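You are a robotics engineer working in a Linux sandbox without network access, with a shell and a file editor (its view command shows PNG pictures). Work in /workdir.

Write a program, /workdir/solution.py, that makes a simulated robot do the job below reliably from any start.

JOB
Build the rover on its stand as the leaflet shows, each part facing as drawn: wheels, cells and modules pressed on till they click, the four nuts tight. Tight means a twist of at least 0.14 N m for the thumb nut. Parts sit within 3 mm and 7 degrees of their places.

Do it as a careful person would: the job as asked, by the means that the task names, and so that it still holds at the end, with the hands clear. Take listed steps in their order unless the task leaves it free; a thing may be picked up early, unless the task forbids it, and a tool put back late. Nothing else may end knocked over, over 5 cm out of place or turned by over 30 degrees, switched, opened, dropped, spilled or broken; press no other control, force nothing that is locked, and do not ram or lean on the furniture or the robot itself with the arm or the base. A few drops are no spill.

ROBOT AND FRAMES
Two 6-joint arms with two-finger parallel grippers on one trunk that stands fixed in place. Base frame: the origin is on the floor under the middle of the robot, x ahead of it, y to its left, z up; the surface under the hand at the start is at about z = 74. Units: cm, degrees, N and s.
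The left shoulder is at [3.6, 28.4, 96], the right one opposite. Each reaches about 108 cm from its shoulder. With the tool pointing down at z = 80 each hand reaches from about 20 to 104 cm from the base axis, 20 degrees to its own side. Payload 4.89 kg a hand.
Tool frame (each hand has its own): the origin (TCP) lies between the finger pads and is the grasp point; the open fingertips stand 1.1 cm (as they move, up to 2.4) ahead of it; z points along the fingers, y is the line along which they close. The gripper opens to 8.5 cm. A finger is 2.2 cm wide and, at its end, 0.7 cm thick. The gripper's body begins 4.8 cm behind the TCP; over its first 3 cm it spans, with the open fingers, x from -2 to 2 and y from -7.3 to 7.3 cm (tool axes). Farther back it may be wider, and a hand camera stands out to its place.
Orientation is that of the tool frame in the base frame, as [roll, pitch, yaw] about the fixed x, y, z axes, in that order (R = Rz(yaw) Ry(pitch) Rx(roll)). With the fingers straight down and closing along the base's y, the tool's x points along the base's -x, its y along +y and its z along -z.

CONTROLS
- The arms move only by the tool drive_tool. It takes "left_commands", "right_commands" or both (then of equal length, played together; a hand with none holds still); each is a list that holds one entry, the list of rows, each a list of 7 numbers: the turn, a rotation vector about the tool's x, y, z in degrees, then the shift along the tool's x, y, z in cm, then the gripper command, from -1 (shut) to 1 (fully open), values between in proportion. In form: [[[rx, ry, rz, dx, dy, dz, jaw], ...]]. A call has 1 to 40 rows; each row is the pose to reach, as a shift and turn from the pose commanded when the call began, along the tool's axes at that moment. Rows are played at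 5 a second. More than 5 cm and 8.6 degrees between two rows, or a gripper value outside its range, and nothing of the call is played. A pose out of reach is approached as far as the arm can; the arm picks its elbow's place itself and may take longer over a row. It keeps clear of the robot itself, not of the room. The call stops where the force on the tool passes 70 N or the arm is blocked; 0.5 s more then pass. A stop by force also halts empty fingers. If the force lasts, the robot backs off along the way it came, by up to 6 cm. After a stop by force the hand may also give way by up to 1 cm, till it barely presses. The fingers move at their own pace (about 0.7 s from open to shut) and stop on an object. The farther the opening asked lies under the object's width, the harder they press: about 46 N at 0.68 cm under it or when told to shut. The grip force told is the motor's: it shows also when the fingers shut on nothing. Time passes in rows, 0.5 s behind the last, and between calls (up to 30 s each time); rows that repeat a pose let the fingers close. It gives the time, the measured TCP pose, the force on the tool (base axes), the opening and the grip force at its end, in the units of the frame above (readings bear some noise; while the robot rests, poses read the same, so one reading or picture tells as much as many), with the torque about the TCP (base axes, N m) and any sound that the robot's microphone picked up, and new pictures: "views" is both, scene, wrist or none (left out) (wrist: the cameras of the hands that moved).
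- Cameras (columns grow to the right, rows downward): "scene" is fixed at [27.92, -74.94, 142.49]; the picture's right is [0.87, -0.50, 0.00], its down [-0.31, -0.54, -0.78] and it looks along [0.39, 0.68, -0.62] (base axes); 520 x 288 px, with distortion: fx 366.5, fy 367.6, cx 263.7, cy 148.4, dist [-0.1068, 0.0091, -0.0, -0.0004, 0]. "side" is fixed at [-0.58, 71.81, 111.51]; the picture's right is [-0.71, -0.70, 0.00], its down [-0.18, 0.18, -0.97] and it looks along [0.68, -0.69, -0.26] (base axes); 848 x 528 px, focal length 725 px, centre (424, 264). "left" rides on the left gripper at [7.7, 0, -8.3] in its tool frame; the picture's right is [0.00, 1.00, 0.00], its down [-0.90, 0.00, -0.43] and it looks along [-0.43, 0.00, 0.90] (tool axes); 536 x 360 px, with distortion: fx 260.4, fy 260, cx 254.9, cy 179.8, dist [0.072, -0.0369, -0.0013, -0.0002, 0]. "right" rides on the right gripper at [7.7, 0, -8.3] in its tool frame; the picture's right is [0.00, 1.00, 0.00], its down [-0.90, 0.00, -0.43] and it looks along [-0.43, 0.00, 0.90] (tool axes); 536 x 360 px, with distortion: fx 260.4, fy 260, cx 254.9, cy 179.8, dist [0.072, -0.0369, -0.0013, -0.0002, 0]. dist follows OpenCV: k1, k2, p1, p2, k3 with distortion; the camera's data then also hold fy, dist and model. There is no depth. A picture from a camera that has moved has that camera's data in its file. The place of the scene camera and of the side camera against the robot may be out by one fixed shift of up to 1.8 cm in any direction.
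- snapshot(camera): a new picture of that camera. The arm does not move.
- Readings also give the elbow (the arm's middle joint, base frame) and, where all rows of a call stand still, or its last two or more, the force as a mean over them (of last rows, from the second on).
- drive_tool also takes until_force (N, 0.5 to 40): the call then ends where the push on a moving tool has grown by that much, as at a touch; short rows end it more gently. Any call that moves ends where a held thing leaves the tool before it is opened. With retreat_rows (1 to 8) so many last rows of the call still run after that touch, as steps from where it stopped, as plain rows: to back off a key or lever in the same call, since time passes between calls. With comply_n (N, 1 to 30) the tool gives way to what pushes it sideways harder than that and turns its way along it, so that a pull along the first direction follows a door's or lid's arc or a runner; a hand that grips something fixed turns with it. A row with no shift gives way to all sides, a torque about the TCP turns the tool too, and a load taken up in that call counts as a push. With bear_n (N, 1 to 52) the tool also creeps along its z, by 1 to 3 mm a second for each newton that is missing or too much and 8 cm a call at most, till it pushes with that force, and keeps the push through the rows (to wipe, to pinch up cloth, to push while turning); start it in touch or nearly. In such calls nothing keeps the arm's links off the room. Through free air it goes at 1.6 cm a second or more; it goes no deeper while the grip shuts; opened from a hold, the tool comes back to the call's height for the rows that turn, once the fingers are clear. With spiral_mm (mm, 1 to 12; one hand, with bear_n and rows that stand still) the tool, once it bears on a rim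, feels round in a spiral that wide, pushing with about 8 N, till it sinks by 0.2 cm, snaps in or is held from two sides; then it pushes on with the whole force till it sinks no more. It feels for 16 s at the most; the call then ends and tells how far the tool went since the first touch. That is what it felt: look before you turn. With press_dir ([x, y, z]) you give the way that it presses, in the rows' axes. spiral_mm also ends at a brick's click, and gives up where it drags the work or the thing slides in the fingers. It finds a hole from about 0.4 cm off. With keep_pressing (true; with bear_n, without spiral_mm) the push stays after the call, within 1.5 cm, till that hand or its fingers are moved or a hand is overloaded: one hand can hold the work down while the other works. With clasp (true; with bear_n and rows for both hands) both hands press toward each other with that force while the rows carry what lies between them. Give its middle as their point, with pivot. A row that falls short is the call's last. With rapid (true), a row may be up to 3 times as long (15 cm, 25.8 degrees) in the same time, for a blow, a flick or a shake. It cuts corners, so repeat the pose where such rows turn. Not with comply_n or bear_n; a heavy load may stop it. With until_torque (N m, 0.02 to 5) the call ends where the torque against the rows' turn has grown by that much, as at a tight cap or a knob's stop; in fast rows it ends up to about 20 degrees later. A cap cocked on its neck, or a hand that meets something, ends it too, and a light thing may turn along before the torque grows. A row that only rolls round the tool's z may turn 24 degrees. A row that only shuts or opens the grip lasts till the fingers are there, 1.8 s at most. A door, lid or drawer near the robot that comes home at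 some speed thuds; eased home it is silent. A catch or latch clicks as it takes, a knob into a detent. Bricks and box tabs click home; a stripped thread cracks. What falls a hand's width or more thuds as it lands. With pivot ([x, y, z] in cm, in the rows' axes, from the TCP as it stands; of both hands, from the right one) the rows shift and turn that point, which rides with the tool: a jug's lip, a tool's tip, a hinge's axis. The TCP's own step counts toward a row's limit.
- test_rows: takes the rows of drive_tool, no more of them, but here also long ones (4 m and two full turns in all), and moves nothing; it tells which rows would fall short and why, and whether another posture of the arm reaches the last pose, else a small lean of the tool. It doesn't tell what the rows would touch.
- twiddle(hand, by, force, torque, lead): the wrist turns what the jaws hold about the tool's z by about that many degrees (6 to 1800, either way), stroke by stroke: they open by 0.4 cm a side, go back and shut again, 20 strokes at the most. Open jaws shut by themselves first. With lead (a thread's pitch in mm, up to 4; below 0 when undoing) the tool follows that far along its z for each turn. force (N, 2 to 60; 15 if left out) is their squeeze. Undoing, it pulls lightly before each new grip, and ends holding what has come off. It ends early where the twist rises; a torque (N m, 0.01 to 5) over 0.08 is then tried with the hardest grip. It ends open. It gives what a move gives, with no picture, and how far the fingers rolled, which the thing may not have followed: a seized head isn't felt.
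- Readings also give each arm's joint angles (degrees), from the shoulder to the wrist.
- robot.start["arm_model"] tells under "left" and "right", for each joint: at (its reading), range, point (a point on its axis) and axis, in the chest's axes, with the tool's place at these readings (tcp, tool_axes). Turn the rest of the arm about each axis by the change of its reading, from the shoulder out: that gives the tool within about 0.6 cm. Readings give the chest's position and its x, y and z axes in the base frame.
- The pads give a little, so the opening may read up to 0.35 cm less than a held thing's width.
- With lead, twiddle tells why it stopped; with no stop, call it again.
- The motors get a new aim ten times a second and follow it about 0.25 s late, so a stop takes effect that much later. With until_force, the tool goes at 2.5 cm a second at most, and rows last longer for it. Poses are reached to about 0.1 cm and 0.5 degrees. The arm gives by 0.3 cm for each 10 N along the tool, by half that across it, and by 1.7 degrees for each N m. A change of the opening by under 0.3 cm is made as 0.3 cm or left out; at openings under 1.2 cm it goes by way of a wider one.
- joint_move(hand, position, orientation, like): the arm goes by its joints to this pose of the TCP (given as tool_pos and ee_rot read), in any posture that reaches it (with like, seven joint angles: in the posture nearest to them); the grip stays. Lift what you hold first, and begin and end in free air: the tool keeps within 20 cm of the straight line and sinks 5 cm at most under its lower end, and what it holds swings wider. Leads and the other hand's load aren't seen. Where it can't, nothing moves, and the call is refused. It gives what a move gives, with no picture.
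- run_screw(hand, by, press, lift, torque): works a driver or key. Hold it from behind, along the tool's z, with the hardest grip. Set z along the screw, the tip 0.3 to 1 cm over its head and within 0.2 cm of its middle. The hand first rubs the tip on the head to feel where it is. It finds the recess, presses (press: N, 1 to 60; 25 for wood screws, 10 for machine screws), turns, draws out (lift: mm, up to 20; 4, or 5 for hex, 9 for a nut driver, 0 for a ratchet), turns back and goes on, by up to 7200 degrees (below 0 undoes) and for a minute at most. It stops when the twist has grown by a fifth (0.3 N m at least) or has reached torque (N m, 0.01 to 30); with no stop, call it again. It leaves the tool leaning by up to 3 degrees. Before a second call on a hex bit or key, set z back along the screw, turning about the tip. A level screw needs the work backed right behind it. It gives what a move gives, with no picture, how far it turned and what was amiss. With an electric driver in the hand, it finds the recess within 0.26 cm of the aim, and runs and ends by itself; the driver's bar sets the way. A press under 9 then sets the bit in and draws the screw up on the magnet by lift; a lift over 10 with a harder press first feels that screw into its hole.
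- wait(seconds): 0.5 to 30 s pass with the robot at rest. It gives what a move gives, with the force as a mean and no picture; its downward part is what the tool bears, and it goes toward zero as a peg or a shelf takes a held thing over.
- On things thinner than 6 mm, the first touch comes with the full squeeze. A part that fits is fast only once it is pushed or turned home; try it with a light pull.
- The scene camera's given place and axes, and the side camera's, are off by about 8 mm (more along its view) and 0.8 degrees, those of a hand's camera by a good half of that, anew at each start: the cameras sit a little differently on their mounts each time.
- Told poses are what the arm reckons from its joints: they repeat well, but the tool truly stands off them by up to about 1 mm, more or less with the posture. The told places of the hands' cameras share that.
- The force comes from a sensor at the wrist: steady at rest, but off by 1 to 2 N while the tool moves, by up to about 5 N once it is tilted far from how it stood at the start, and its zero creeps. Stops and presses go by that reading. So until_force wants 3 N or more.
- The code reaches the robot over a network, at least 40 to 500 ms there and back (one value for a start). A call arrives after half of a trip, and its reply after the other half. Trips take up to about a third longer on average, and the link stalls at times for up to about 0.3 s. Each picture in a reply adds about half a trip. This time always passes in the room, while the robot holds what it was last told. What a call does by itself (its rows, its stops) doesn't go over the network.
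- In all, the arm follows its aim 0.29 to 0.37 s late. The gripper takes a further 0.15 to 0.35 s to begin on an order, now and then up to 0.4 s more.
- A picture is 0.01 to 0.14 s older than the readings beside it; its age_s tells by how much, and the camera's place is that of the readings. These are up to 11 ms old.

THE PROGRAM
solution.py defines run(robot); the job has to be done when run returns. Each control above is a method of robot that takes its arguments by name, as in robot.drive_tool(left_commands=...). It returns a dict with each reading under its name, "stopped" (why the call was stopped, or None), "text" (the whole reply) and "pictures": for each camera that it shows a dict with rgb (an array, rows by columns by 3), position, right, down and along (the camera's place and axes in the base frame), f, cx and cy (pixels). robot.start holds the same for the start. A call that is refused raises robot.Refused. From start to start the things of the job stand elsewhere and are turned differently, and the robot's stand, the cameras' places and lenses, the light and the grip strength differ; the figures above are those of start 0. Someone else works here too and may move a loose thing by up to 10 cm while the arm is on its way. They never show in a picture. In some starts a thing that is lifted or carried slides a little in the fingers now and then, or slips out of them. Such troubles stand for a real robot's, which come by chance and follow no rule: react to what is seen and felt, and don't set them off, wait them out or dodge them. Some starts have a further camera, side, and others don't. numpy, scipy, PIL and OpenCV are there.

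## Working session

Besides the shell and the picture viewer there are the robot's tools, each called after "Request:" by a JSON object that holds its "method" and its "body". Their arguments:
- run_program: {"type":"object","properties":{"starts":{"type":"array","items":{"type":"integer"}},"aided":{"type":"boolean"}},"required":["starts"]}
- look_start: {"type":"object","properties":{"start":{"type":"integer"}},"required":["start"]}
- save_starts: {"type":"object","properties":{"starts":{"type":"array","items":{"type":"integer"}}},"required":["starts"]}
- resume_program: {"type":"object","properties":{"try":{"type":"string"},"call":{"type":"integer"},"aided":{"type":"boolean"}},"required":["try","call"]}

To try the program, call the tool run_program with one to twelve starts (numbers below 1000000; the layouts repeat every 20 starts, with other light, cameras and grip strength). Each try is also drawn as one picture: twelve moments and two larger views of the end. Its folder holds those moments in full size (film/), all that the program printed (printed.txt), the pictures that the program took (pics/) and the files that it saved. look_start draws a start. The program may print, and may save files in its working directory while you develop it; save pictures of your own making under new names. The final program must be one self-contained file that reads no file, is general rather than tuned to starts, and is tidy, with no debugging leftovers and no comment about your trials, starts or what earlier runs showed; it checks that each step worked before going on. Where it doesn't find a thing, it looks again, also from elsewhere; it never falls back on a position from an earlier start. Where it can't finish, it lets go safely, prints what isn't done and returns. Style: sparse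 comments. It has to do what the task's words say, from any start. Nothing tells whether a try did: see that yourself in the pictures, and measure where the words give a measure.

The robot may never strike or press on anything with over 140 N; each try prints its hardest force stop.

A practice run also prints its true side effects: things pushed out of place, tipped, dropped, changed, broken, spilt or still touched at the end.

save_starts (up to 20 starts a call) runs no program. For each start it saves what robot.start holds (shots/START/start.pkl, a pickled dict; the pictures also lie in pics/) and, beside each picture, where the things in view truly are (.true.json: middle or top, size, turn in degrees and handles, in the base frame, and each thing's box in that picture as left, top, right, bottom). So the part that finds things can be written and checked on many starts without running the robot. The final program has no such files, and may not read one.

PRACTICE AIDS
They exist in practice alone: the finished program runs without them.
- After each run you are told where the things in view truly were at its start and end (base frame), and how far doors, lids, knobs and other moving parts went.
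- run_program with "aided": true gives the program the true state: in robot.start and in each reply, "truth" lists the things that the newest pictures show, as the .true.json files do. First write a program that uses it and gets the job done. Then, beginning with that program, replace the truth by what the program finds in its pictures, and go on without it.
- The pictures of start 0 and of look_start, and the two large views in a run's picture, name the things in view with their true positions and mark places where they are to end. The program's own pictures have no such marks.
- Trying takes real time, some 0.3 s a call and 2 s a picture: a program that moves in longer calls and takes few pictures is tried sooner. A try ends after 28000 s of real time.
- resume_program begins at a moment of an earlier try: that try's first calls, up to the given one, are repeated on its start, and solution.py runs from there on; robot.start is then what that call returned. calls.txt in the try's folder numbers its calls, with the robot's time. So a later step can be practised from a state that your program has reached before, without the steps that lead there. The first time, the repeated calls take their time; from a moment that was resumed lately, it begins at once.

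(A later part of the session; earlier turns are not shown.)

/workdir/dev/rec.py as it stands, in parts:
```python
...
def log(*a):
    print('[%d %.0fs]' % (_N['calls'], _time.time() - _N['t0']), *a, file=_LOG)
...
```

Request:
{"method": "run_program", "body": {"starts": [0,1,2,3,4,5]}}

```text
start 0: the program ran to its end; ended at 1721 s after 625 calls; force stops 0; side effects: none; picture: runs/018_start0/film.png
truly, at the start (base frame, cm): rover motor middle [58.1, 20.7, 75.2], turned 15.0 degrees; rover motor middle [52.8, -8.2, 75.2], turned 167.0 degrees; deck spacer middle [60.0, 37.2, 75.8], turned -160.0 degrees; deck spacer middle [51.5, 17.1, 75.8], turned -116.0 degrees; deck spacer middle [67.5, 19.6, 75.8], turned 91.0 degrees; deck spacer middle [78.8, 17.1, 75.8], turned 75.0 degrees; rover deck middle [85.9, -32.7, 75.4], turned 103.0 degrees; rover wheel middle [56.2, 31.4, 77.2], turned 0.0 degrees; rover wheel middle [56.2, -15.4, 77.2], turned 180.0 degrees; rover cell middle [69.9, 39.4, 74.9], turned -122.0 degrees; rover cell middle [87.5, 38.0, 74.9], turned 92.0 degrees; thumb nut middle [49.3, -19.0, 74.6], turned 22.0 degrees; thumb nut middle [64.1, -22.8, 74.6], turned -64.0 degrees; thumb nut middle [55.7, 1.8, 74.6], turned -54.0 degrees; thumb nut middle [53.4, -29.0, 74.6], turned -16.0 degrees; control board middle [54.2, 8.2, 75.2], turned -25.0 degrees
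truly, at the end (base frame, cm): rover motor middle [73.7, 13.4, 77.8], turned 90.0 degrees; rover motor middle [73.6, 2.6, 77.8], turned 90.0 degrees; deck spacer middle [78.4, 3.4, 78.4], turned -175.0 degrees; deck spacer middle [61.8, 4.1, 78.4], turned -127.0 degrees; deck spacer middle [61.9, 12.1, 78.4], turned 92.0 degrees; deck spacer middle [78.5, 12.6, 78.4], turned 45.0 degrees; rover deck middle [70.0, 8.0, 81.6], turned -90.0 degrees; rover wheel middle [71.5, 0.7, 77.7], turned -153.0 degrees; rover wheel middle [71.6, 15.4, 77.7], turned -157.0 degrees; rover cell middle [64.4, 8.0, 77.8], turned -90.0 degrees; rover cell middle [67.6, 8.0, 77.8], turned -89.0 degrees; thumb nut middle [61.8, 12.1, 81.2], turned 21.0 degrees; thumb nut middle [72.1, -1.7, 74.6], turned 124.0 degrees; thumb nut middle [78.4, 10.8, 81.2], turned 159.0 degrees; thumb nut middle [61.8, 4.1, 81.2], turned -1.0 degrees; control board middle [54.2, 8.2, 75.2], turned -25.0 degrees
wheel: it does not sit right
wheel: the wheel is not where it was
nut: the grip missed
nut: the nut is not where it was
nut: it does not get tight
nut: the left hand falls short
nut: it does not get tight
nut: no grip is free
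nut: it does not get tight
nut: no grip is free
nut: no grip is free
nut: no grip is free
nut: no grip is free
nut: no grip is free
nut: no grip is free
nut: no grip is free
nut: no grip is free
Stopped: the nut could not be put in. Not in place: nut, nut, board, driver, sonar, radio

start 1: the program ran to its end; ended at 2209 s after 1112 calls; force stops 2, the hardest at 99 N; side effects: none; picture: runs/018_start1/film.png
truly, at the start (base frame, cm): rover motor middle [47.4, 18.9, 75.2], turned -14.0 degrees; rover motor middle [45.8, -9.1, 75.2], turned 155.0 degrees; deck spacer middle [44.6, 9.5, 75.8], turned 155.0 degrees; deck spacer middle [40.5, 9.1, 75.8], turned -122.0 degrees; deck spacer middle [76.4, 31.0, 75.8], turned 95.0 degrees; deck spacer middle [48.9, 13.0, 75.8], turned -114.0 degrees; rover deck middle [71.5, -33.5, 75.4], turned -80.0 degrees; rover wheel middle [46.2, 26.4, 77.2], turned 0.0 degrees; rover wheel middle [46.2, -20.4, 77.2], turned 180.0 degrees; rover cell middle [58.1, 42.1, 74.9], turned 139.0 degrees; rover cell middle [67.4, 14.7, 74.9], turned -22.0 degrees; thumb nut middle [53.8, -34.0, 74.6], turned 171.0 degrees; thumb nut middle [44.8, -0.5, 74.6], turned -3.0 degrees; thumb nut middle [53.2, -6.7, 74.6], turned -87.0 degrees; thumb nut middle [62.6, -47.4, 74.6], turned -97.0 degrees; control board middle [76.6, 17.6, 75.2], turned 7.0 degrees
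truly, at the end (base frame, cm): rover motor middle [63.5, 8.4, 77.8], turned 91.0 degrees; rover motor middle [63.8, -2.4, 77.8], turned -46.0 degrees; deck spacer middle [51.9, -1.2, 78.4], turned 145.0 degrees; deck spacer middle [40.5, 9.1, 75.8], turned -113.0 degrees; deck spacer middle [68.3, 7.7, 78.4], turned 96.0 degrees; deck spacer middle [51.7, 6.7, 78.4], turned -126.0 degrees; rover deck middle [71.5, -33.5, 75.4], turned -80.0 degrees; rover wheel middle [61.3, 10.3, 77.7], turned 168.0 degrees; rover wheel middle [70.0, 26.4, 75.1], turned 16.0 degrees; rover cell middle [54.4, 2.8, 77.8], turned -89.0 degrees; rover cell middle [57.6, 2.9, 77.8], turned -90.0 degrees; thumb nut middle [53.8, -34.0, 74.6], turned 171.0 degrees; thumb nut middle [46.0, 17.5, 74.6], turned 29.0 degrees; thumb nut middle [49.0, 8.5, 74.6], turned -178.0 degrees; thumb nut middle [62.6, -47.4, 74.6], turned -97.0 degrees; control board middle [76.6, 17.6, 75.2], turned 7.0 degrees
wheel: it does not sit right
wheel: no grip is free
spacer: the right hand stopped in row 40 (right hand): the force on the tool passed its limit at 70 N (the readings are from after the stop)
spacer: the left hand stopped in row 4 (left hand): the force on the tool passed its limit at 99 N (the readings are from after the stop)
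spacer: the nut is not where it was
spacer: no grip is free
Stopped: the spacer could not be put in. Not in place: spacer, deck, nut, nut, nut, nut, board, driver, sonar, radio

start 2: the program ran to its end; ended at 470 s after 225 calls; force stops 0; side effects: none; picture: runs/018_start2/film.png
truly, at the start (base frame, cm): rover motor middle [44.1, 10.3, 75.2], turned -29.0 degrees; rover motor middle [39.5, -17.6, 75.2], turned 161.0 degrees; deck spacer middle [67.9, 14.2, 75.8], turned -118.0 degrees; deck spacer middle [64.3, 20.3, 75.8], turned -50.0 degrees; deck spacer middle [42.1, 2.7, 75.8], turned -95.0 degrees; deck spacer middle [57.5, 8.2, 75.8], turned -28.0 degrees; rover deck middle [50.4, -46.6, 75.4], turned -110.0 degrees; rover wheel middle [41.2, 21.4, 77.2], turned 0.0 degrees; rover wheel middle [41.2, -25.4, 77.2], turned 180.0 degrees; rover cell middle [82.7, 27.1, 74.9], turned 72.0 degrees; rover cell middle [70.3, 28.7, 74.9], turned 89.0 degrees; thumb nut middle [47.2, -14.1, 74.6], turned 124.0 degrees; thumb nut middle [35.9, -50.1, 74.6], turned -82.0 degrees; thumb nut middle [71.0, -20.1, 74.6], turned 141.0 degrees; thumb nut middle [34.5, -41.7, 74.6], turned 151.0 degrees; control board middle [38.9, -8.5, 75.2], turned 15.0 degrees
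truly, at the end (base frame, cm): rover motor middle [58.6, 3.4, 77.8], turned 90.0 degrees; rover motor middle [58.7, -7.4, 77.8], turned -64.0 degrees; deck spacer middle [67.9, 14.2, 75.8], turned -118.0 degrees; deck spacer middle [64.3, 20.3, 75.8], turned -50.0 degrees; deck spacer middle [42.1, 2.7, 75.8], turned -95.0 degrees; deck spacer middle [41.1, 11.0, 75.8], turned -43.0 degrees; rover deck middle [50.4, -46.6, 75.4], turned -110.0 degrees; rover wheel middle [56.5, 5.3, 77.7], turned 27.0 degrees; rover wheel middle [49.9, 30.5, 75.1], turned 2.0 degrees; rover cell middle [82.7, 27.1, 74.9], turned 72.0 degrees; rover cell middle [70.3, 28.7, 74.9], turned 89.0 degrees; thumb nut middle [47.2, -14.1, 74.6], turned 124.0 degrees; thumb nut middle [35.9, -50.1, 74.6], turned -82.0 degrees; thumb nut middle [71.0, -20.1, 74.6], turned 141.0 degrees; thumb nut middle [34.5, -41.7, 74.6], turned 151.0 degrees; control board middle [38.9, -8.5, 75.2], turned 15.0 degrees
wheel: it does not sit right
wheel: no grip is free
wheel: there is no clear way
wheel: there is no clear way
wheel: there is no clear way
wheel: there is no clear way
wheel: there is no clear way
wheel: there is no clear way
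wheel: there is no clear way
wheel: there is no clear way
wheel: there is no clear way
Stopped: the wheel could not be put in. Not in place: wheel, cell, cell, spacer, spacer, spacer, spacer, deck, nut, nut, nut, nut, board, driver, sonar, radio

start 3: the program ran to its end; ended at 207 s after 91 calls; force stops 0; side effects: none; picture: runs/018_start3/film.png
truly, at the start (base frame, cm): rover motor middle [42.7, 27.3, 75.2], turned 5.0 degrees; rover motor middle [37.8, -2.4, 75.2], turned 165.0 degrees; deck spacer middle [58.9, 24.7, 75.8], turned 147.0 degrees; deck spacer middle [63.0, 22.2, 75.8], turned 148.0 degrees; deck spacer middle [52.3, 21.6, 75.8], turned -3.0 degrees; deck spacer middle [69.9, 17.0, 75.8], turned -122.0 degrees; rover deck middle [67.4, -31.5, 75.4], turned 169.0 degrees; rover wheel middle [41.2, 36.4, 77.2], turned 0.0 degrees; rover wheel middle [41.2, -10.4, 77.2], turned 180.0 degrees; rover cell middle [49.6, 45.7, 74.9], turned 89.0 degrees; rover cell middle [61.0, 40.5, 74.9], turned -86.0 degrees; thumb nut middle [69.3, 9.2, 74.6], turned 84.0 degrees; thumb nut middle [44.6, -17.5, 74.6], turned 54.0 degrees; thumb nut middle [39.1, -33.9, 74.6], turned -50.0 degrees; thumb nut middle [42.0, -28.0, 74.6], turned 122.0 degrees; control board middle [62.2, -4.3, 75.7], turned -90.0 degrees
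truly, at the end (base frame, cm): rover motor middle [58.5, 18.4, 77.8], turned 161.0 degrees; rover motor middle [58.6, 7.6, 77.8], turned -15.0 degrees; deck spacer middle [58.9, 24.7, 75.8], turned 147.0 degrees; deck spacer middle [63.0, 22.2, 75.8], turned 148.0 degrees; deck spacer middle [52.3, 21.6, 75.8], turned -3.0 degrees; deck spacer middle [69.9, 17.0, 75.8], turned -122.0 degrees; rover deck middle [67.4, -31.5, 75.4], turned 169.0 degrees; rover wheel middle [41.2, 36.4, 77.2], turned 0.0 degrees; rover wheel middle [41.2, -10.4, 77.2], turned 180.0 degrees; rover cell middle [49.6, 45.7, 74.9], turned 89.0 degrees; rover cell middle [61.0, 40.5, 74.9], turned -86.0 degrees; thumb nut middle [69.3, 9.2, 74.6], turned 84.0 degrees; thumb nut middle [44.6, -17.5, 74.6], turned 54.0 degrees; thumb nut middle [39.1, -33.9, 74.6], turned -50.0 degrees; thumb nut middle [42.0, -28.0, 74.6], turned 122.0 degrees; control board middle [62.2, -4.3, 75.7], turned -90.0 degrees
wheel: there is no clear way
wheel: there is no clear way
wheel: there is no clear way
wheel: there is no clear way
wheel: there is no clear way
wheel: there is no clear way
wheel: there is no clear way
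wheel: there is no clear way
wheel: there is no clear way
wheel: there is no clear way
wheel: there is no clear way
Stopped: the wheel could not be put in. Not in place: wheel, wheel, cell, cell, spacer, spacer, spacer, spacer, deck, nut, nut, nut, nut, board, driver, sonar, radio

start 4: the program ran to its end; ended at 1681 s after 610 calls; force stops 0; side effects: none; picture: runs/018_start4/film.png
truly, at the start (base frame, cm): rover motor middle [38.9, 16.7, 75.2], turned 7.0 degrees; rover motor middle [40.9, 2.1, 75.2], turned 154.0 degrees; deck spacer middle [53.4, 22.6, 75.8], turned -112.0 degrees; deck spacer middle [53.4, 4.2, 75.8], turned -85.0 degrees; deck spacer middle [34.2, 26.0, 75.8], turned 175.0 degrees; deck spacer middle [57.5, 22.2, 75.8], turned 119.0 degrees; rover deck middle [69.6, -22.6, 75.4], turned 149.0 degrees; rover wheel middle [41.2, 36.4, 77.2], turned 0.0 degrees; rover wheel middle [41.2, -10.4, 77.2], turned 180.0 degrees; rover cell middle [71.5, 17.8, 74.9], turned 49.0 degrees; rover cell middle [69.5, 42.3, 74.9], turned -67.0 degrees; thumb nut middle [36.9, -34.5, 74.6], turned -113.0 degrees; thumb nut middle [53.4, -20.1, 74.6], turned -11.0 degrees; thumb nut middle [37.1, 10.2, 74.6], turned -42.0 degrees; thumb nut middle [47.1, -14.0, 74.6], turned 93.0 degrees; control board middle [49.9, -29.6, 75.2], turned 18.0 degrees
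truly, at the end (base frame, cm): rover motor middle [58.6, 18.4, 77.8], turned -161.0 degrees; rover motor middle [58.6, 7.6, 77.8], turned 22.0 degrees; deck spacer middle [50.1, 45.5, 75.8], turned -82.0 degrees; deck spacer middle [53.4, 4.2, 75.8], turned -85.0 degrees; deck spacer middle [34.2, 26.0, 75.8], turned 175.0 degrees; deck spacer middle [59.0, 44.0, 75.8], turned 75.0 degrees; rover deck middle [69.6, -22.6, 75.4], turned 149.0 degrees; rover wheel middle [41.2, 36.4, 77.2], turned 0.0 degrees; rover wheel middle [41.2, -10.4, 77.2], turned 180.0 degrees; rover cell middle [71.5, 17.8, 74.9], turned 49.0 degrees; rover cell middle [69.5, 42.3, 74.9], turned -67.0 degrees; thumb nut middle [36.9, -34.5, 74.6], turned -113.0 degrees; thumb nut middle [53.4, -20.1, 74.6], turned -11.0 degrees; thumb nut middle [37.1, 10.2, 74.6], turned -42.0 degrees; thumb nut middle [47.1, -14.0, 74.6], turned 93.0 degrees; control board middle [49.9, -29.6, 75.2], turned 18.0 degrees
Stopped: the wheel could not be put in. Not in place: wheel, wheel, cell, cell, spacer, spacer, spacer, spacer, deck, nut, nut, nut, nut, board, driver, sonar, radio

start 5: the program ran to its end; ended at 658 s after 381 calls; force stops 1, the hardest at 77 N; side effects: none; picture: runs/018_start5/film.png
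truly, at the start (base frame, cm): rover motor middle [41.7, 21.2, 75.2], turned -23.0 degrees; rover motor middle [38.2, -1.5, 75.2], turned 151.0 degrees; deck spacer middle [35.5, 20.6, 75.8], turned 110.0 degrees; deck spacer middle [64.7, 27.5, 75.8], turned 42.0 degrees; deck spacer middle [62.5, 37.6, 75.8], turned -170.0 degrees; deck spacer middle [75.7, 31.8, 75.8], turned -41.0 degrees; rover deck middle [63.8, -33.6, 75.4], turned 79.0 degrees; rover wheel middle [41.2, 31.4, 77.2], turned 0.0 degrees; rover wheel middle [41.2, -15.4, 77.2], turned -180.0 degrees; rover cell middle [68.2, 9.8, 74.9], turned 104.0 degrees; rover cell middle [50.7, 40.5, 74.9], turned -148.0 degrees; thumb nut middle [45.0, -5.5, 74.6], turned 3.0 degrees; thumb nut middle [38.9, -7.6, 74.6], turned -43.0 degrees; thumb nut middle [48.7, -24.4, 74.6], turned -144.0 degrees; thumb nut middle [43.9, -35.2, 74.6], turned 31.0 degrees; control board middle [68.5, -7.3, 75.2], turned 12.0 degrees
truly, at the end (base frame, cm): rover motor middle [58.8, 13.4, 77.8], turned 6.0 degrees; rover motor middle [58.5, 2.7, 77.8], turned 169.0 degrees; deck spacer middle [35.5, 20.6, 75.8], turned 110.0 degrees; deck spacer middle [64.7, 27.5, 75.8], turned 42.0 degrees; deck spacer middle [62.5, 37.6, 75.8], turned -170.0 degrees; deck spacer middle [75.7, 31.8, 75.8], turned -41.0 degrees; rover deck middle [63.8, -33.6, 75.4], turned 79.0 degrees; rover wheel middle [56.7, -1.3, 75.1], turned -74.0 degrees; rover wheel middle [41.0, -15.1, 77.2], turned -173.0 degrees; rover cell middle [42.8, 9.1, 74.9], turned 135.0 degrees; rover cell middle [50.7, 40.5, 74.9], turned -148.0 degrees; thumb nut middle [45.0, -5.5, 74.6], turned 3.0 degrees; thumb nut middle [38.9, -7.6, 74.6], turned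 -43.0 degrees; thumb nut middle [48.7, -24.4, 74.6], turned -144.0 degrees; thumb nut middle [43.9, -35.2, 74.6], turned 31.0 degrees; control board middle [68.5, -7.3, 75.2], turned 12.0 degrees
wheel: it does not go in
wheel: it does not go in
wheel: the left hand stopped in row 5 (left hand): the force on the tool passed its limit at 77 N (the readings are from after the stop)
wheel: the fingers met something
wheel: the fingers met something
wheel: the fingers met something
wheel: the fingers met something
wheel: the fingers met something
wheel: the fingers met something
wheel: the fingers met something
wheel: the fingers met something
Stopped: the wheel could not be put in. Not in place: wheel, cell, cell, spacer, spacer, spacer, spacer, deck, nut, nut, nut, nut, board, driver, sonar, radio
```

```bash
cd /workdir; for s in 0 1 2 3 4 5; do tail -1 runs/018_start$s/log.txt; grep FOUND runs/018_start$s/log.txt | sed 's/.*missing/missing/'; done; cat > dev/lg.sh <<'E'
#!/bin/bash
# lg.sh RUN [from] [to] [extra exclude regex]: compact log between two call numbers; A=1 shows the drive calls too
cd /workdir/runs; f=$(ls -d $1* | head -1)
X='drive_tool [0-9]+ +(\{.until_force.: [0-9]*\} )?t[^|]*$| look |SAVED'; [ -n "$A" ] && X='^$'
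awk -v a=${2:-0} -v b=${3:-99999} '{n=substr($1,2)+0; if ($1 !~ /^\[/ || (n>=a && n<=b)) print}' $f/log.txt | sed 's/; the commanded pose now lies[^|]*got//; s/stopped in row \([0-9]*\) ([a-z]* hand): the force on the tool changed by as much as was asked/FORCESTOP\1/; s/  */ /g; s/\[ /[/g; s/ \]/]/g; s/ [0-9]*s\]/]/' | grep -vE "$X" | grep -vE "${4:-^$}" | cut -c1-${W:-220}
E
dev/lg.sh 018_start0 0 260 'regrasp|at grasp|inspected|realign'
```

```text
[625 2002s] END cpu 120 rss 346
missing []
[1112 1905s] END cpu 141 rss 290
missing []
[225 427s] END cpu 52 rss 289
missing ['cell']
[91 219s] END cpu 41 rss 289
missing []
[610 1148s] END cpu 130 rss 290
missing ['nut']
[381 624s] END cpu 51 rss 289
missing []
[42] FOUND deck wheel wheel motor board motor sonar cell cell radio spacer spacer driver spacer spacer nut nut nut nut missing []
[42] plan motor [52.826 -7.385 75.13] [178.32 0.37 -5.53] left 0.9 [53.443 -7.38 77.348] [-178.32 -0.37 174.47] -> [74.193 3.464 79.953] [179.99 -0.03 -180.] seat
[46] plan motor [52.868 -7.341 75.139] [-179.99 -0.03 -5.03] left 0.81 [53.464 -7.394 77.361] [179.99 0.03 174.97] -> [74.193 3.464 79.953] [179.99 -0.03 -180.] seat
[51] hold [0.549 0.015 2.225] [-0.1 0.83 179.87] pre d[-0.033 0.029 -0.009] r[0. -0.77 -0.17] free d[-0.042 0.002 0.027] r[0.05 -0.57 0.07] 0.28
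[54] review d[0.055 -0.003 -0.077] r[0.2 0.51 -0.] aside 0.004 0.36 0.28
[54] left 2.99 F 0.0 d[-0.053 0.096 2.994] r[-0.13 0.04 0.07] False
[56] left 1.66 F 0.3 d[0.037 0.016 1.664] r[-0.13 0.04 0.07] False
[57] left 0.37 F -0.1 d[0.047 0.026 0.374] r[-0.13 0.04 0.07] False
[58] left 0.00 F 3.1 d[0.067 0.016 0.004] r[-0.13 0.04 0.07] False
[65] CHECK motor d[-0.004 0.018 0.076] r[-0.15 -0.54 -0.14] [0.08 0.58] 0.44 True
[65] plan motor [58.206 19.977 75.185] [-3.02 0.95 6.73] left 0.95 [58.825 20.167 77.394] [-176.98 -0.95 -173.27] -> [74.231 12.678 79.958] [179.96 -0.04 -179.93] seat
[69] plan motor [58.247 20.017 75.132] [0.01 -0. 6.92] left 0.79 [58.843 20.089 77.354] [179.99 0. -173.08] -> [74.231 12.678 79.958] [179.96 -0.04 -179.93] seat
[74] hold [0.595 0.002 2.202] [-179.87 0.89 -180.] pre d[-0.009 0.019 -0.004] r[-0.22 -0.67 -0.04] free d[0.02 0. -0.039] r[-0.01 -0.26 0.01] 0.25
[77] review d[0.033 0.008 -0.028] r[0.01 0.5 -0.12] aside 0.015 0.35 0.25
[77] left 3.03 F 0.0 d[-0.018 -0.023 3.032] r[0.2 -0.23 -0.23] False
[79] left 1.68 F -0.2 d[-0.018 -0.043 1.682] r[0.2 -0.23 -0.23] False
[80] left 0.41 F 0.6 d[-0.028 -0.043 0.412] r[0.2 -0.23 -0.23] False
[81] left 0.01 F 3.5 d[-0.008 -0.043 0.012] r[0.2 -0.23 -0.23] False
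[88] CHECK motor d[-0.034 -0. 0.05] r[0.14 -0.29 0.07] [0.06 0.33] 0.44 True
[88] plan wheel [56.184 -15.397 77.2] [0.32 0. 0.] left 0.43 [56.184 -15.403 78.232] [180. -0.32 90.] -> [71.52 15.409 78.769] [-179.94 -0.02 90.09] seat
[92] plan wheel [56.226 -15.47 77.286] [0.02 0. 0.07] left 0.43 [56.226 -15.471 78.317] [180. -0.02 90.07] -> [71.52 15.409 78.769] [-179.94 -0.02 90.09] seat
[97] hold [-0. 0.014 1.059] [-179.43 0. 90.05] pre d[-0. -0.014 0.007] r[-0. 0.64 -0.03] free d[-0.141 0.001 0.179] r[-0. 0.02 -0.02] 0.37
[100] review d[-0.008 0.017 -0.16] r[-0. 0.14 0.07] aside 0.109 0.39 0.37
[100] left 2.02 F 0.0 d[0.037 2.021 0.164] r[0.3 0.03 -0.46] False
[102] left 0.77 F 3.2 d[0.007 0.771 -0.036] r[-0. 0.23 0.13] False
[102] left 0.77 F 3.2 d[0.007 0.771 -0.036] r[-0. 0.23 0.13] False
[103] left 0.73 F 26.7 d[0.017 0.731 -0.026] r[0.69 0.44 0.23] False
[104] left 0.70 F 38.1 d[0.047 0.701 0.004] r[1.09 0.44 0.33] False
[105] left -0.34 F 23.3 d[0.017 -0.339 -0.176] r[1. 0.34 0.03] False
[106] left -0.36 F 34.5 d[0.007 -0.359 -0.156] r[1.49 0.45 0.24] False
[107] left -0.38 F 49.3 d[0.027 -0.379 -0.156] r[2.09 0.45 0.14] False
[108] left -0.40 F 61.2 d[0.027 -0.399 -0.156] r[2.5 0.36 0.24] False
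[108] left -0.40 F 61.2 d[0.027 -0.399 -0.156] r[2.5 0.36 0.24] False
[115] CHECK wheel d[-0.144 -0.117 -0.011] r[-7.9 -0.13 0.39] [0.19 7.91] 0.11 False
[115] SETBACK it does not sit right
[116] plan wheel [71.334 15.186 77.726] [-7.89 0.04 0.89] left 0.98 [71.332 15.407 79.322] [-179.96 7.89 90.89] -> [71.481 15.302 79.348] [-179.92 -0.01 90.51] seat
[118] SETBACK the wheel is not where it was
[119] plan wheel [71.936 20.611 75.217] [93.43 0.91 0.05] left 3.34 [72.319 21.871 76.682] [177.63 -41.9 -103.34] -> [71.468 16.695 79.13] [-179.89 44.99 90.58] seat
[124] plan wheel [71.89 20.684 75.235] [95.36 0.74 0.07] left 3.3 [72.268 21.894 76.743] [177.26 -39.98 -103.11] -> [71.468 16.695 79.13] [-179.89 44.99 90.58] seat
[129] hold [-0.009 0.005 1.959] [-46.68 10.42 -100.85] pre d[0.005 0.041 0.003] r[-0.13 0.65 0.02] free d[-0.035 0. 0.066] r[-0. 0.93 -0.] 0.57
[133] review d[0.029 0.004 0.043] r[0.01 0.63 0.01] aside 0.049 0.61 0.57
[133] left 1.98 F 0.0 d[-0.046 1.978 -0.022] r[-0.03 0.14 0.27] False
[135] left 0.77 F 5.0 d[-0.026 0.768 0.098] r[-0.03 0.21 0.2] False
[135] MISS [0. 0. 0.]
[137] review d[0.043 -0.003 0.053] r[0. 0.49 0.] aside 0.066 0.61 0.57
[137] left 1.90 F 0.0 d[0.009 1.904 0.06] r[0.46 0.16 0.29] False
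[139] left 0.78 F 3.8 d[0.019 0.784 0.12] r[-0.24 -0.13 0.17] False
[139] left 0.78 F 3.8 d[0.019 0.784 0.12] r[-0.24 -0.13 0.17] False
[140] left 0.17 F 10.1 d[0.039 0.174 0.1] r[0.16 -0.06 0.] False
[141] left 0.11 F 20.6 d[0.059 0.114 0.15] r[0.66 -0.05 0.1] False
[142] l drive_tool 6 t310 [71.53 16.61 79.21] F [-5.2 25.7 4.1] T [0.5 -0.11 -0.17] w 5.54 g 45.8 | heard: snap
[142] left -0.08 F 27.9 d[0.089 -0.076 0.19] r[0.86 -0.26 -0.08] True
[149] CHECK wheel d[0.007 0.096 0.082] r[-2.28 0.1 0.07] [0.13 2.28] 0.45 True
[149] plan wheel [56.189 31.543 77.244] [0.26 -0. -179.37] left 0.54 [56.189 31.547 78.275] [-180. 0.26 90.63] -> [71.603 0.62 78.77] [-179.93 -0.01 90.31] seat
[153] plan wheel [56.21 31.538 77.273] [0.02 0. 0.1] left 0.51 [56.21 31.538 78.304] [180. 0.02 -89.9] -> [71.603 0.62 78.77] [-179.93 -0.01 90.31] seat
[159] hold [-0.052 0.006 1.043] [179.26 0. -89.92] pre d[-0.023 -0.018 -0.001] r[-0. 0.68 -0.06] free d[-0.117 -0. 0.128] r[-0. -0.09 -0.] 0.36
[163] review d[0.049 0.004 0.032] r[0. 0.37 0.03] aside 0.058 0.39 0.36
[163] left 1.98 F 0.0 d[0.012 -1.976 -0.02] r[-0.08 -0.16 -0.04] False
[165] left 0.73 F 2.9 d[-0.008 -0.726 0.08] r[-0.08 -0.16 -0.04] False
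[165] left 0.73 F 2.9 d[-0.008 -0.726 0.08] r[-0.08 -0.16 -0.04] False
[166] left 0.11 F 6.7 d[0.002 -0.106 0.12] r[-0.18 -0.26 -0.13] False
[167] left 0.07 F 18.2 d[-0.038 -0.066 0.18] r[-0.58 -0.26 -0.33] False
[168] l drive_tool 6 t369 [71.5 0.75 79.06] F [1.1 -30.4 1.9] T [-0.11 0.08 -0.12] w 5.54 g 45.8 | heard: snap
[168] left -0.08 F 29.9 d[-0.108 0.084 0.28] r[-1.18 -0.36 -0.53] True
[175] CHECK wheel d[0.039 -0.05 0.042] r[2.75 0.01 0.48] [0.08 2.79] 0.39 True
[175] plan cell [87.568 38.094 74.897] [-0.95 0. -178.01] left 0.37 [87.569 38.063 76.782] [180. 0.95 -88.01] -> [67.682 8.066 79.611] [-179.95 -0.03 89.97] seat
[179] plan cell [87.529 38.09 74.898] [-0.01 0. -177.72] left 0.36 [87.529 38.089 76.782] [180. 0.01 -87.72] -> [67.682 8.066 79.611] [-179.95 -0.03 89.97] seat
[184] hold [-0.031 0.013 1.908] [-179.8 -0. 90.11] pre d[-0.015 -0.02 -0.002] r[-0.3 0.21 0.38] free d[-0.12 0.001 0.18] r[-0. -2.14 0.03] 0.36
[188] review d[0.138 0.013 -0.15] r[-0. 1.28 0.01] aside 0.024 0.31 0.36
[188] left 2.60 F 0.0 d[-0.034 -0.009 2.596] r[-0.16 0.06 0.2] False
[190] left 1.33 F -0.4 d[0.016 0.021 1.326] r[-0.06 0.06 0.3] False
[191] left 0.63 F 4.3 d[0.026 -0.009 0.626] r[-0.15 -0.04 0.3] False
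[192] l drive_tool 6 t421 [67.68 8.08 79.71] F [-0.6 -0.8 3.2] T [0.16 0.16 -0.01] w 1.84 g 45.7 | heard: snap
[192] left 0.08 F 2.9 d[0.006 0.001 0.076] r[-0.06 0.06 0.3] True
[199] CHECK cell d[-0.025 0.104 0.212] r[2.28 0.02 1.42] [0.24 2.68] 0.52 True
[199] plan cell [69.972 39.471 74.874] [-0.5 0. -31.92] left 1.03 [69.98 39.484 76.758] [-180. -0.5 -121.92] -> [64.484 8.17 79.616] [179.95 0.07 -91.06] seat
[204] plan cell [69.934 39.448 74.897] [-0.02 0. -31.93] left 1.03 [69.934 39.449 76.781] [-180. -0.02 -121.93] -> [64.484 8.17 79.616] [179.95 0.07 -91.06] seat
[209] hold [-0.048 0.012 1.909] [-179.75 -0. -89.7] pre d[-0.04 -0.035 -0.004] r[-0.2 -0.19 0.35] free d[-0.214 0.001 0.254] r[-0. -0.4 -0.05] 0.44
[212] review d[0.035 -0. -0.083] r[0. 0.41 -0.02] aside 0.022 0.39 0.44
[212] left 2.62 F 0.0 d[0.015 -0.05 2.619] r[-0.02 0.27 0.13] False
[214] left 1.36 F -0.2 d[0.035 -0.03 1.359] r[-0.02 0.27 0.13] False
[215] left 0.59 F 5.1 d[0.035 -0.04 0.589] r[-0.02 0.17 0.03] False
[216] l drive_tool 6 t472 [64.49 8.15 79.71] F [-0.5 -0.3 2.9] T [0.1 0.14 0.02] w 1.84 g 45.9 | heard: snap
[216] left 0.07 F 3.1 d[0.025 -0.03 0.069] r[-0.02 0.27 0.13] True
[223] CHECK cell d[-0.016 -0.002 0.15] r[-3.09 0.17 -0.41] [0.15 3.12] 0.48 True
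[223] plan spacer [67.481 19.708 75.744] [0.38 -0.22 -0.] left 0.11 [67.477 19.7 76.882] [179.57 0.12 165.] -> [61.911 12.146 79.536] [179.94 -0.04 164.46] seat
[227] plan spacer [67.466 19.71 75.806] [-0. -0. 0.] left 0.09 [67.466 19.71 76.944] [180. 0. 165.] -> [61.911 12.146 79.536] [179.94 -0.04 164.46] seat
[232] hold [-0.017 -0. 1.132] [-179.93 -0.27 165.] pre d[-0.006 0.023 -0.002] r[-0.1 0.09 -0.] free d[-0.018 -0.003 0.006] r[-0.03 0.74 0.] 0.07
[235] review d[0.077 0.013 -0.104] r[0.05 -2.27 0.] aside 0.015 0.36 0.07
[235] left 5.96 F 0.0 d[-0.047 0.017 5.958] r[0.02 -0.08 0.02] False
[237] left 4.63 F 0.2 d[0.033 0.017 4.628] r[0.02 -0.08 0.02] False
[238] l drive_tool 19 {'until_force': 8} t517 [61.98 12.12 82.65] F [0. -0.9 0.4] T [0.12 0.07 0.02] w 1.33 g 45.5 | FORCESTOP9
[238] left 3.12 F 0.9 d[0.033 -0.003 3.118] r[0.05 0.02 0.02] False
[239] left 2.35 F 0.5 d[-0.017 -0.003 2.348] r[0.02 -0.08 0.02] False
[240] left 1.54 F 0.9 d[0.013 -0.013 1.538] r[0.02 -0.08 0.02] False
[241] left 0.73 F 0.4 d[0.013 -0.013 0.728] r[0.02 -0.08 0.02] False
[242] left -0.02 F 3.5 d[-0.007 0.007 -0.022] r[0.02 -0.08 0.02] False
[249] CHECK spacer d[-0.022 -0.024 0.048] r[0.44 -0.56 0.01] [0.06 0.71] 0.4 True
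[249] plan spacer [51.554 17.112 75.851] [1.42 -0.67 -0.02] right 0.12 [51.54 17.084 76.989] [179.87 1.56 -120.01] -> [61.857 4.164 79.53] [179.92 0. -150.68] seat
[254] plan spacer [51.433 17.123 75.792] [0. -0. -0.] right 0.09 [51.433 17.123 76.93] [180. 0. -135.] -> [61.857 4.164 79.53] [179.92 0. -150.68] seat
[259] hold [0.016 0.012 1.154] [179.55 -0.37 -135.] pre d[-0.01 -0.027 0.002] r[-0.05 0.49 -0.11] free d[-0.053 0.002 0.08] r[0.02 0.76 -0.] 0.22
```

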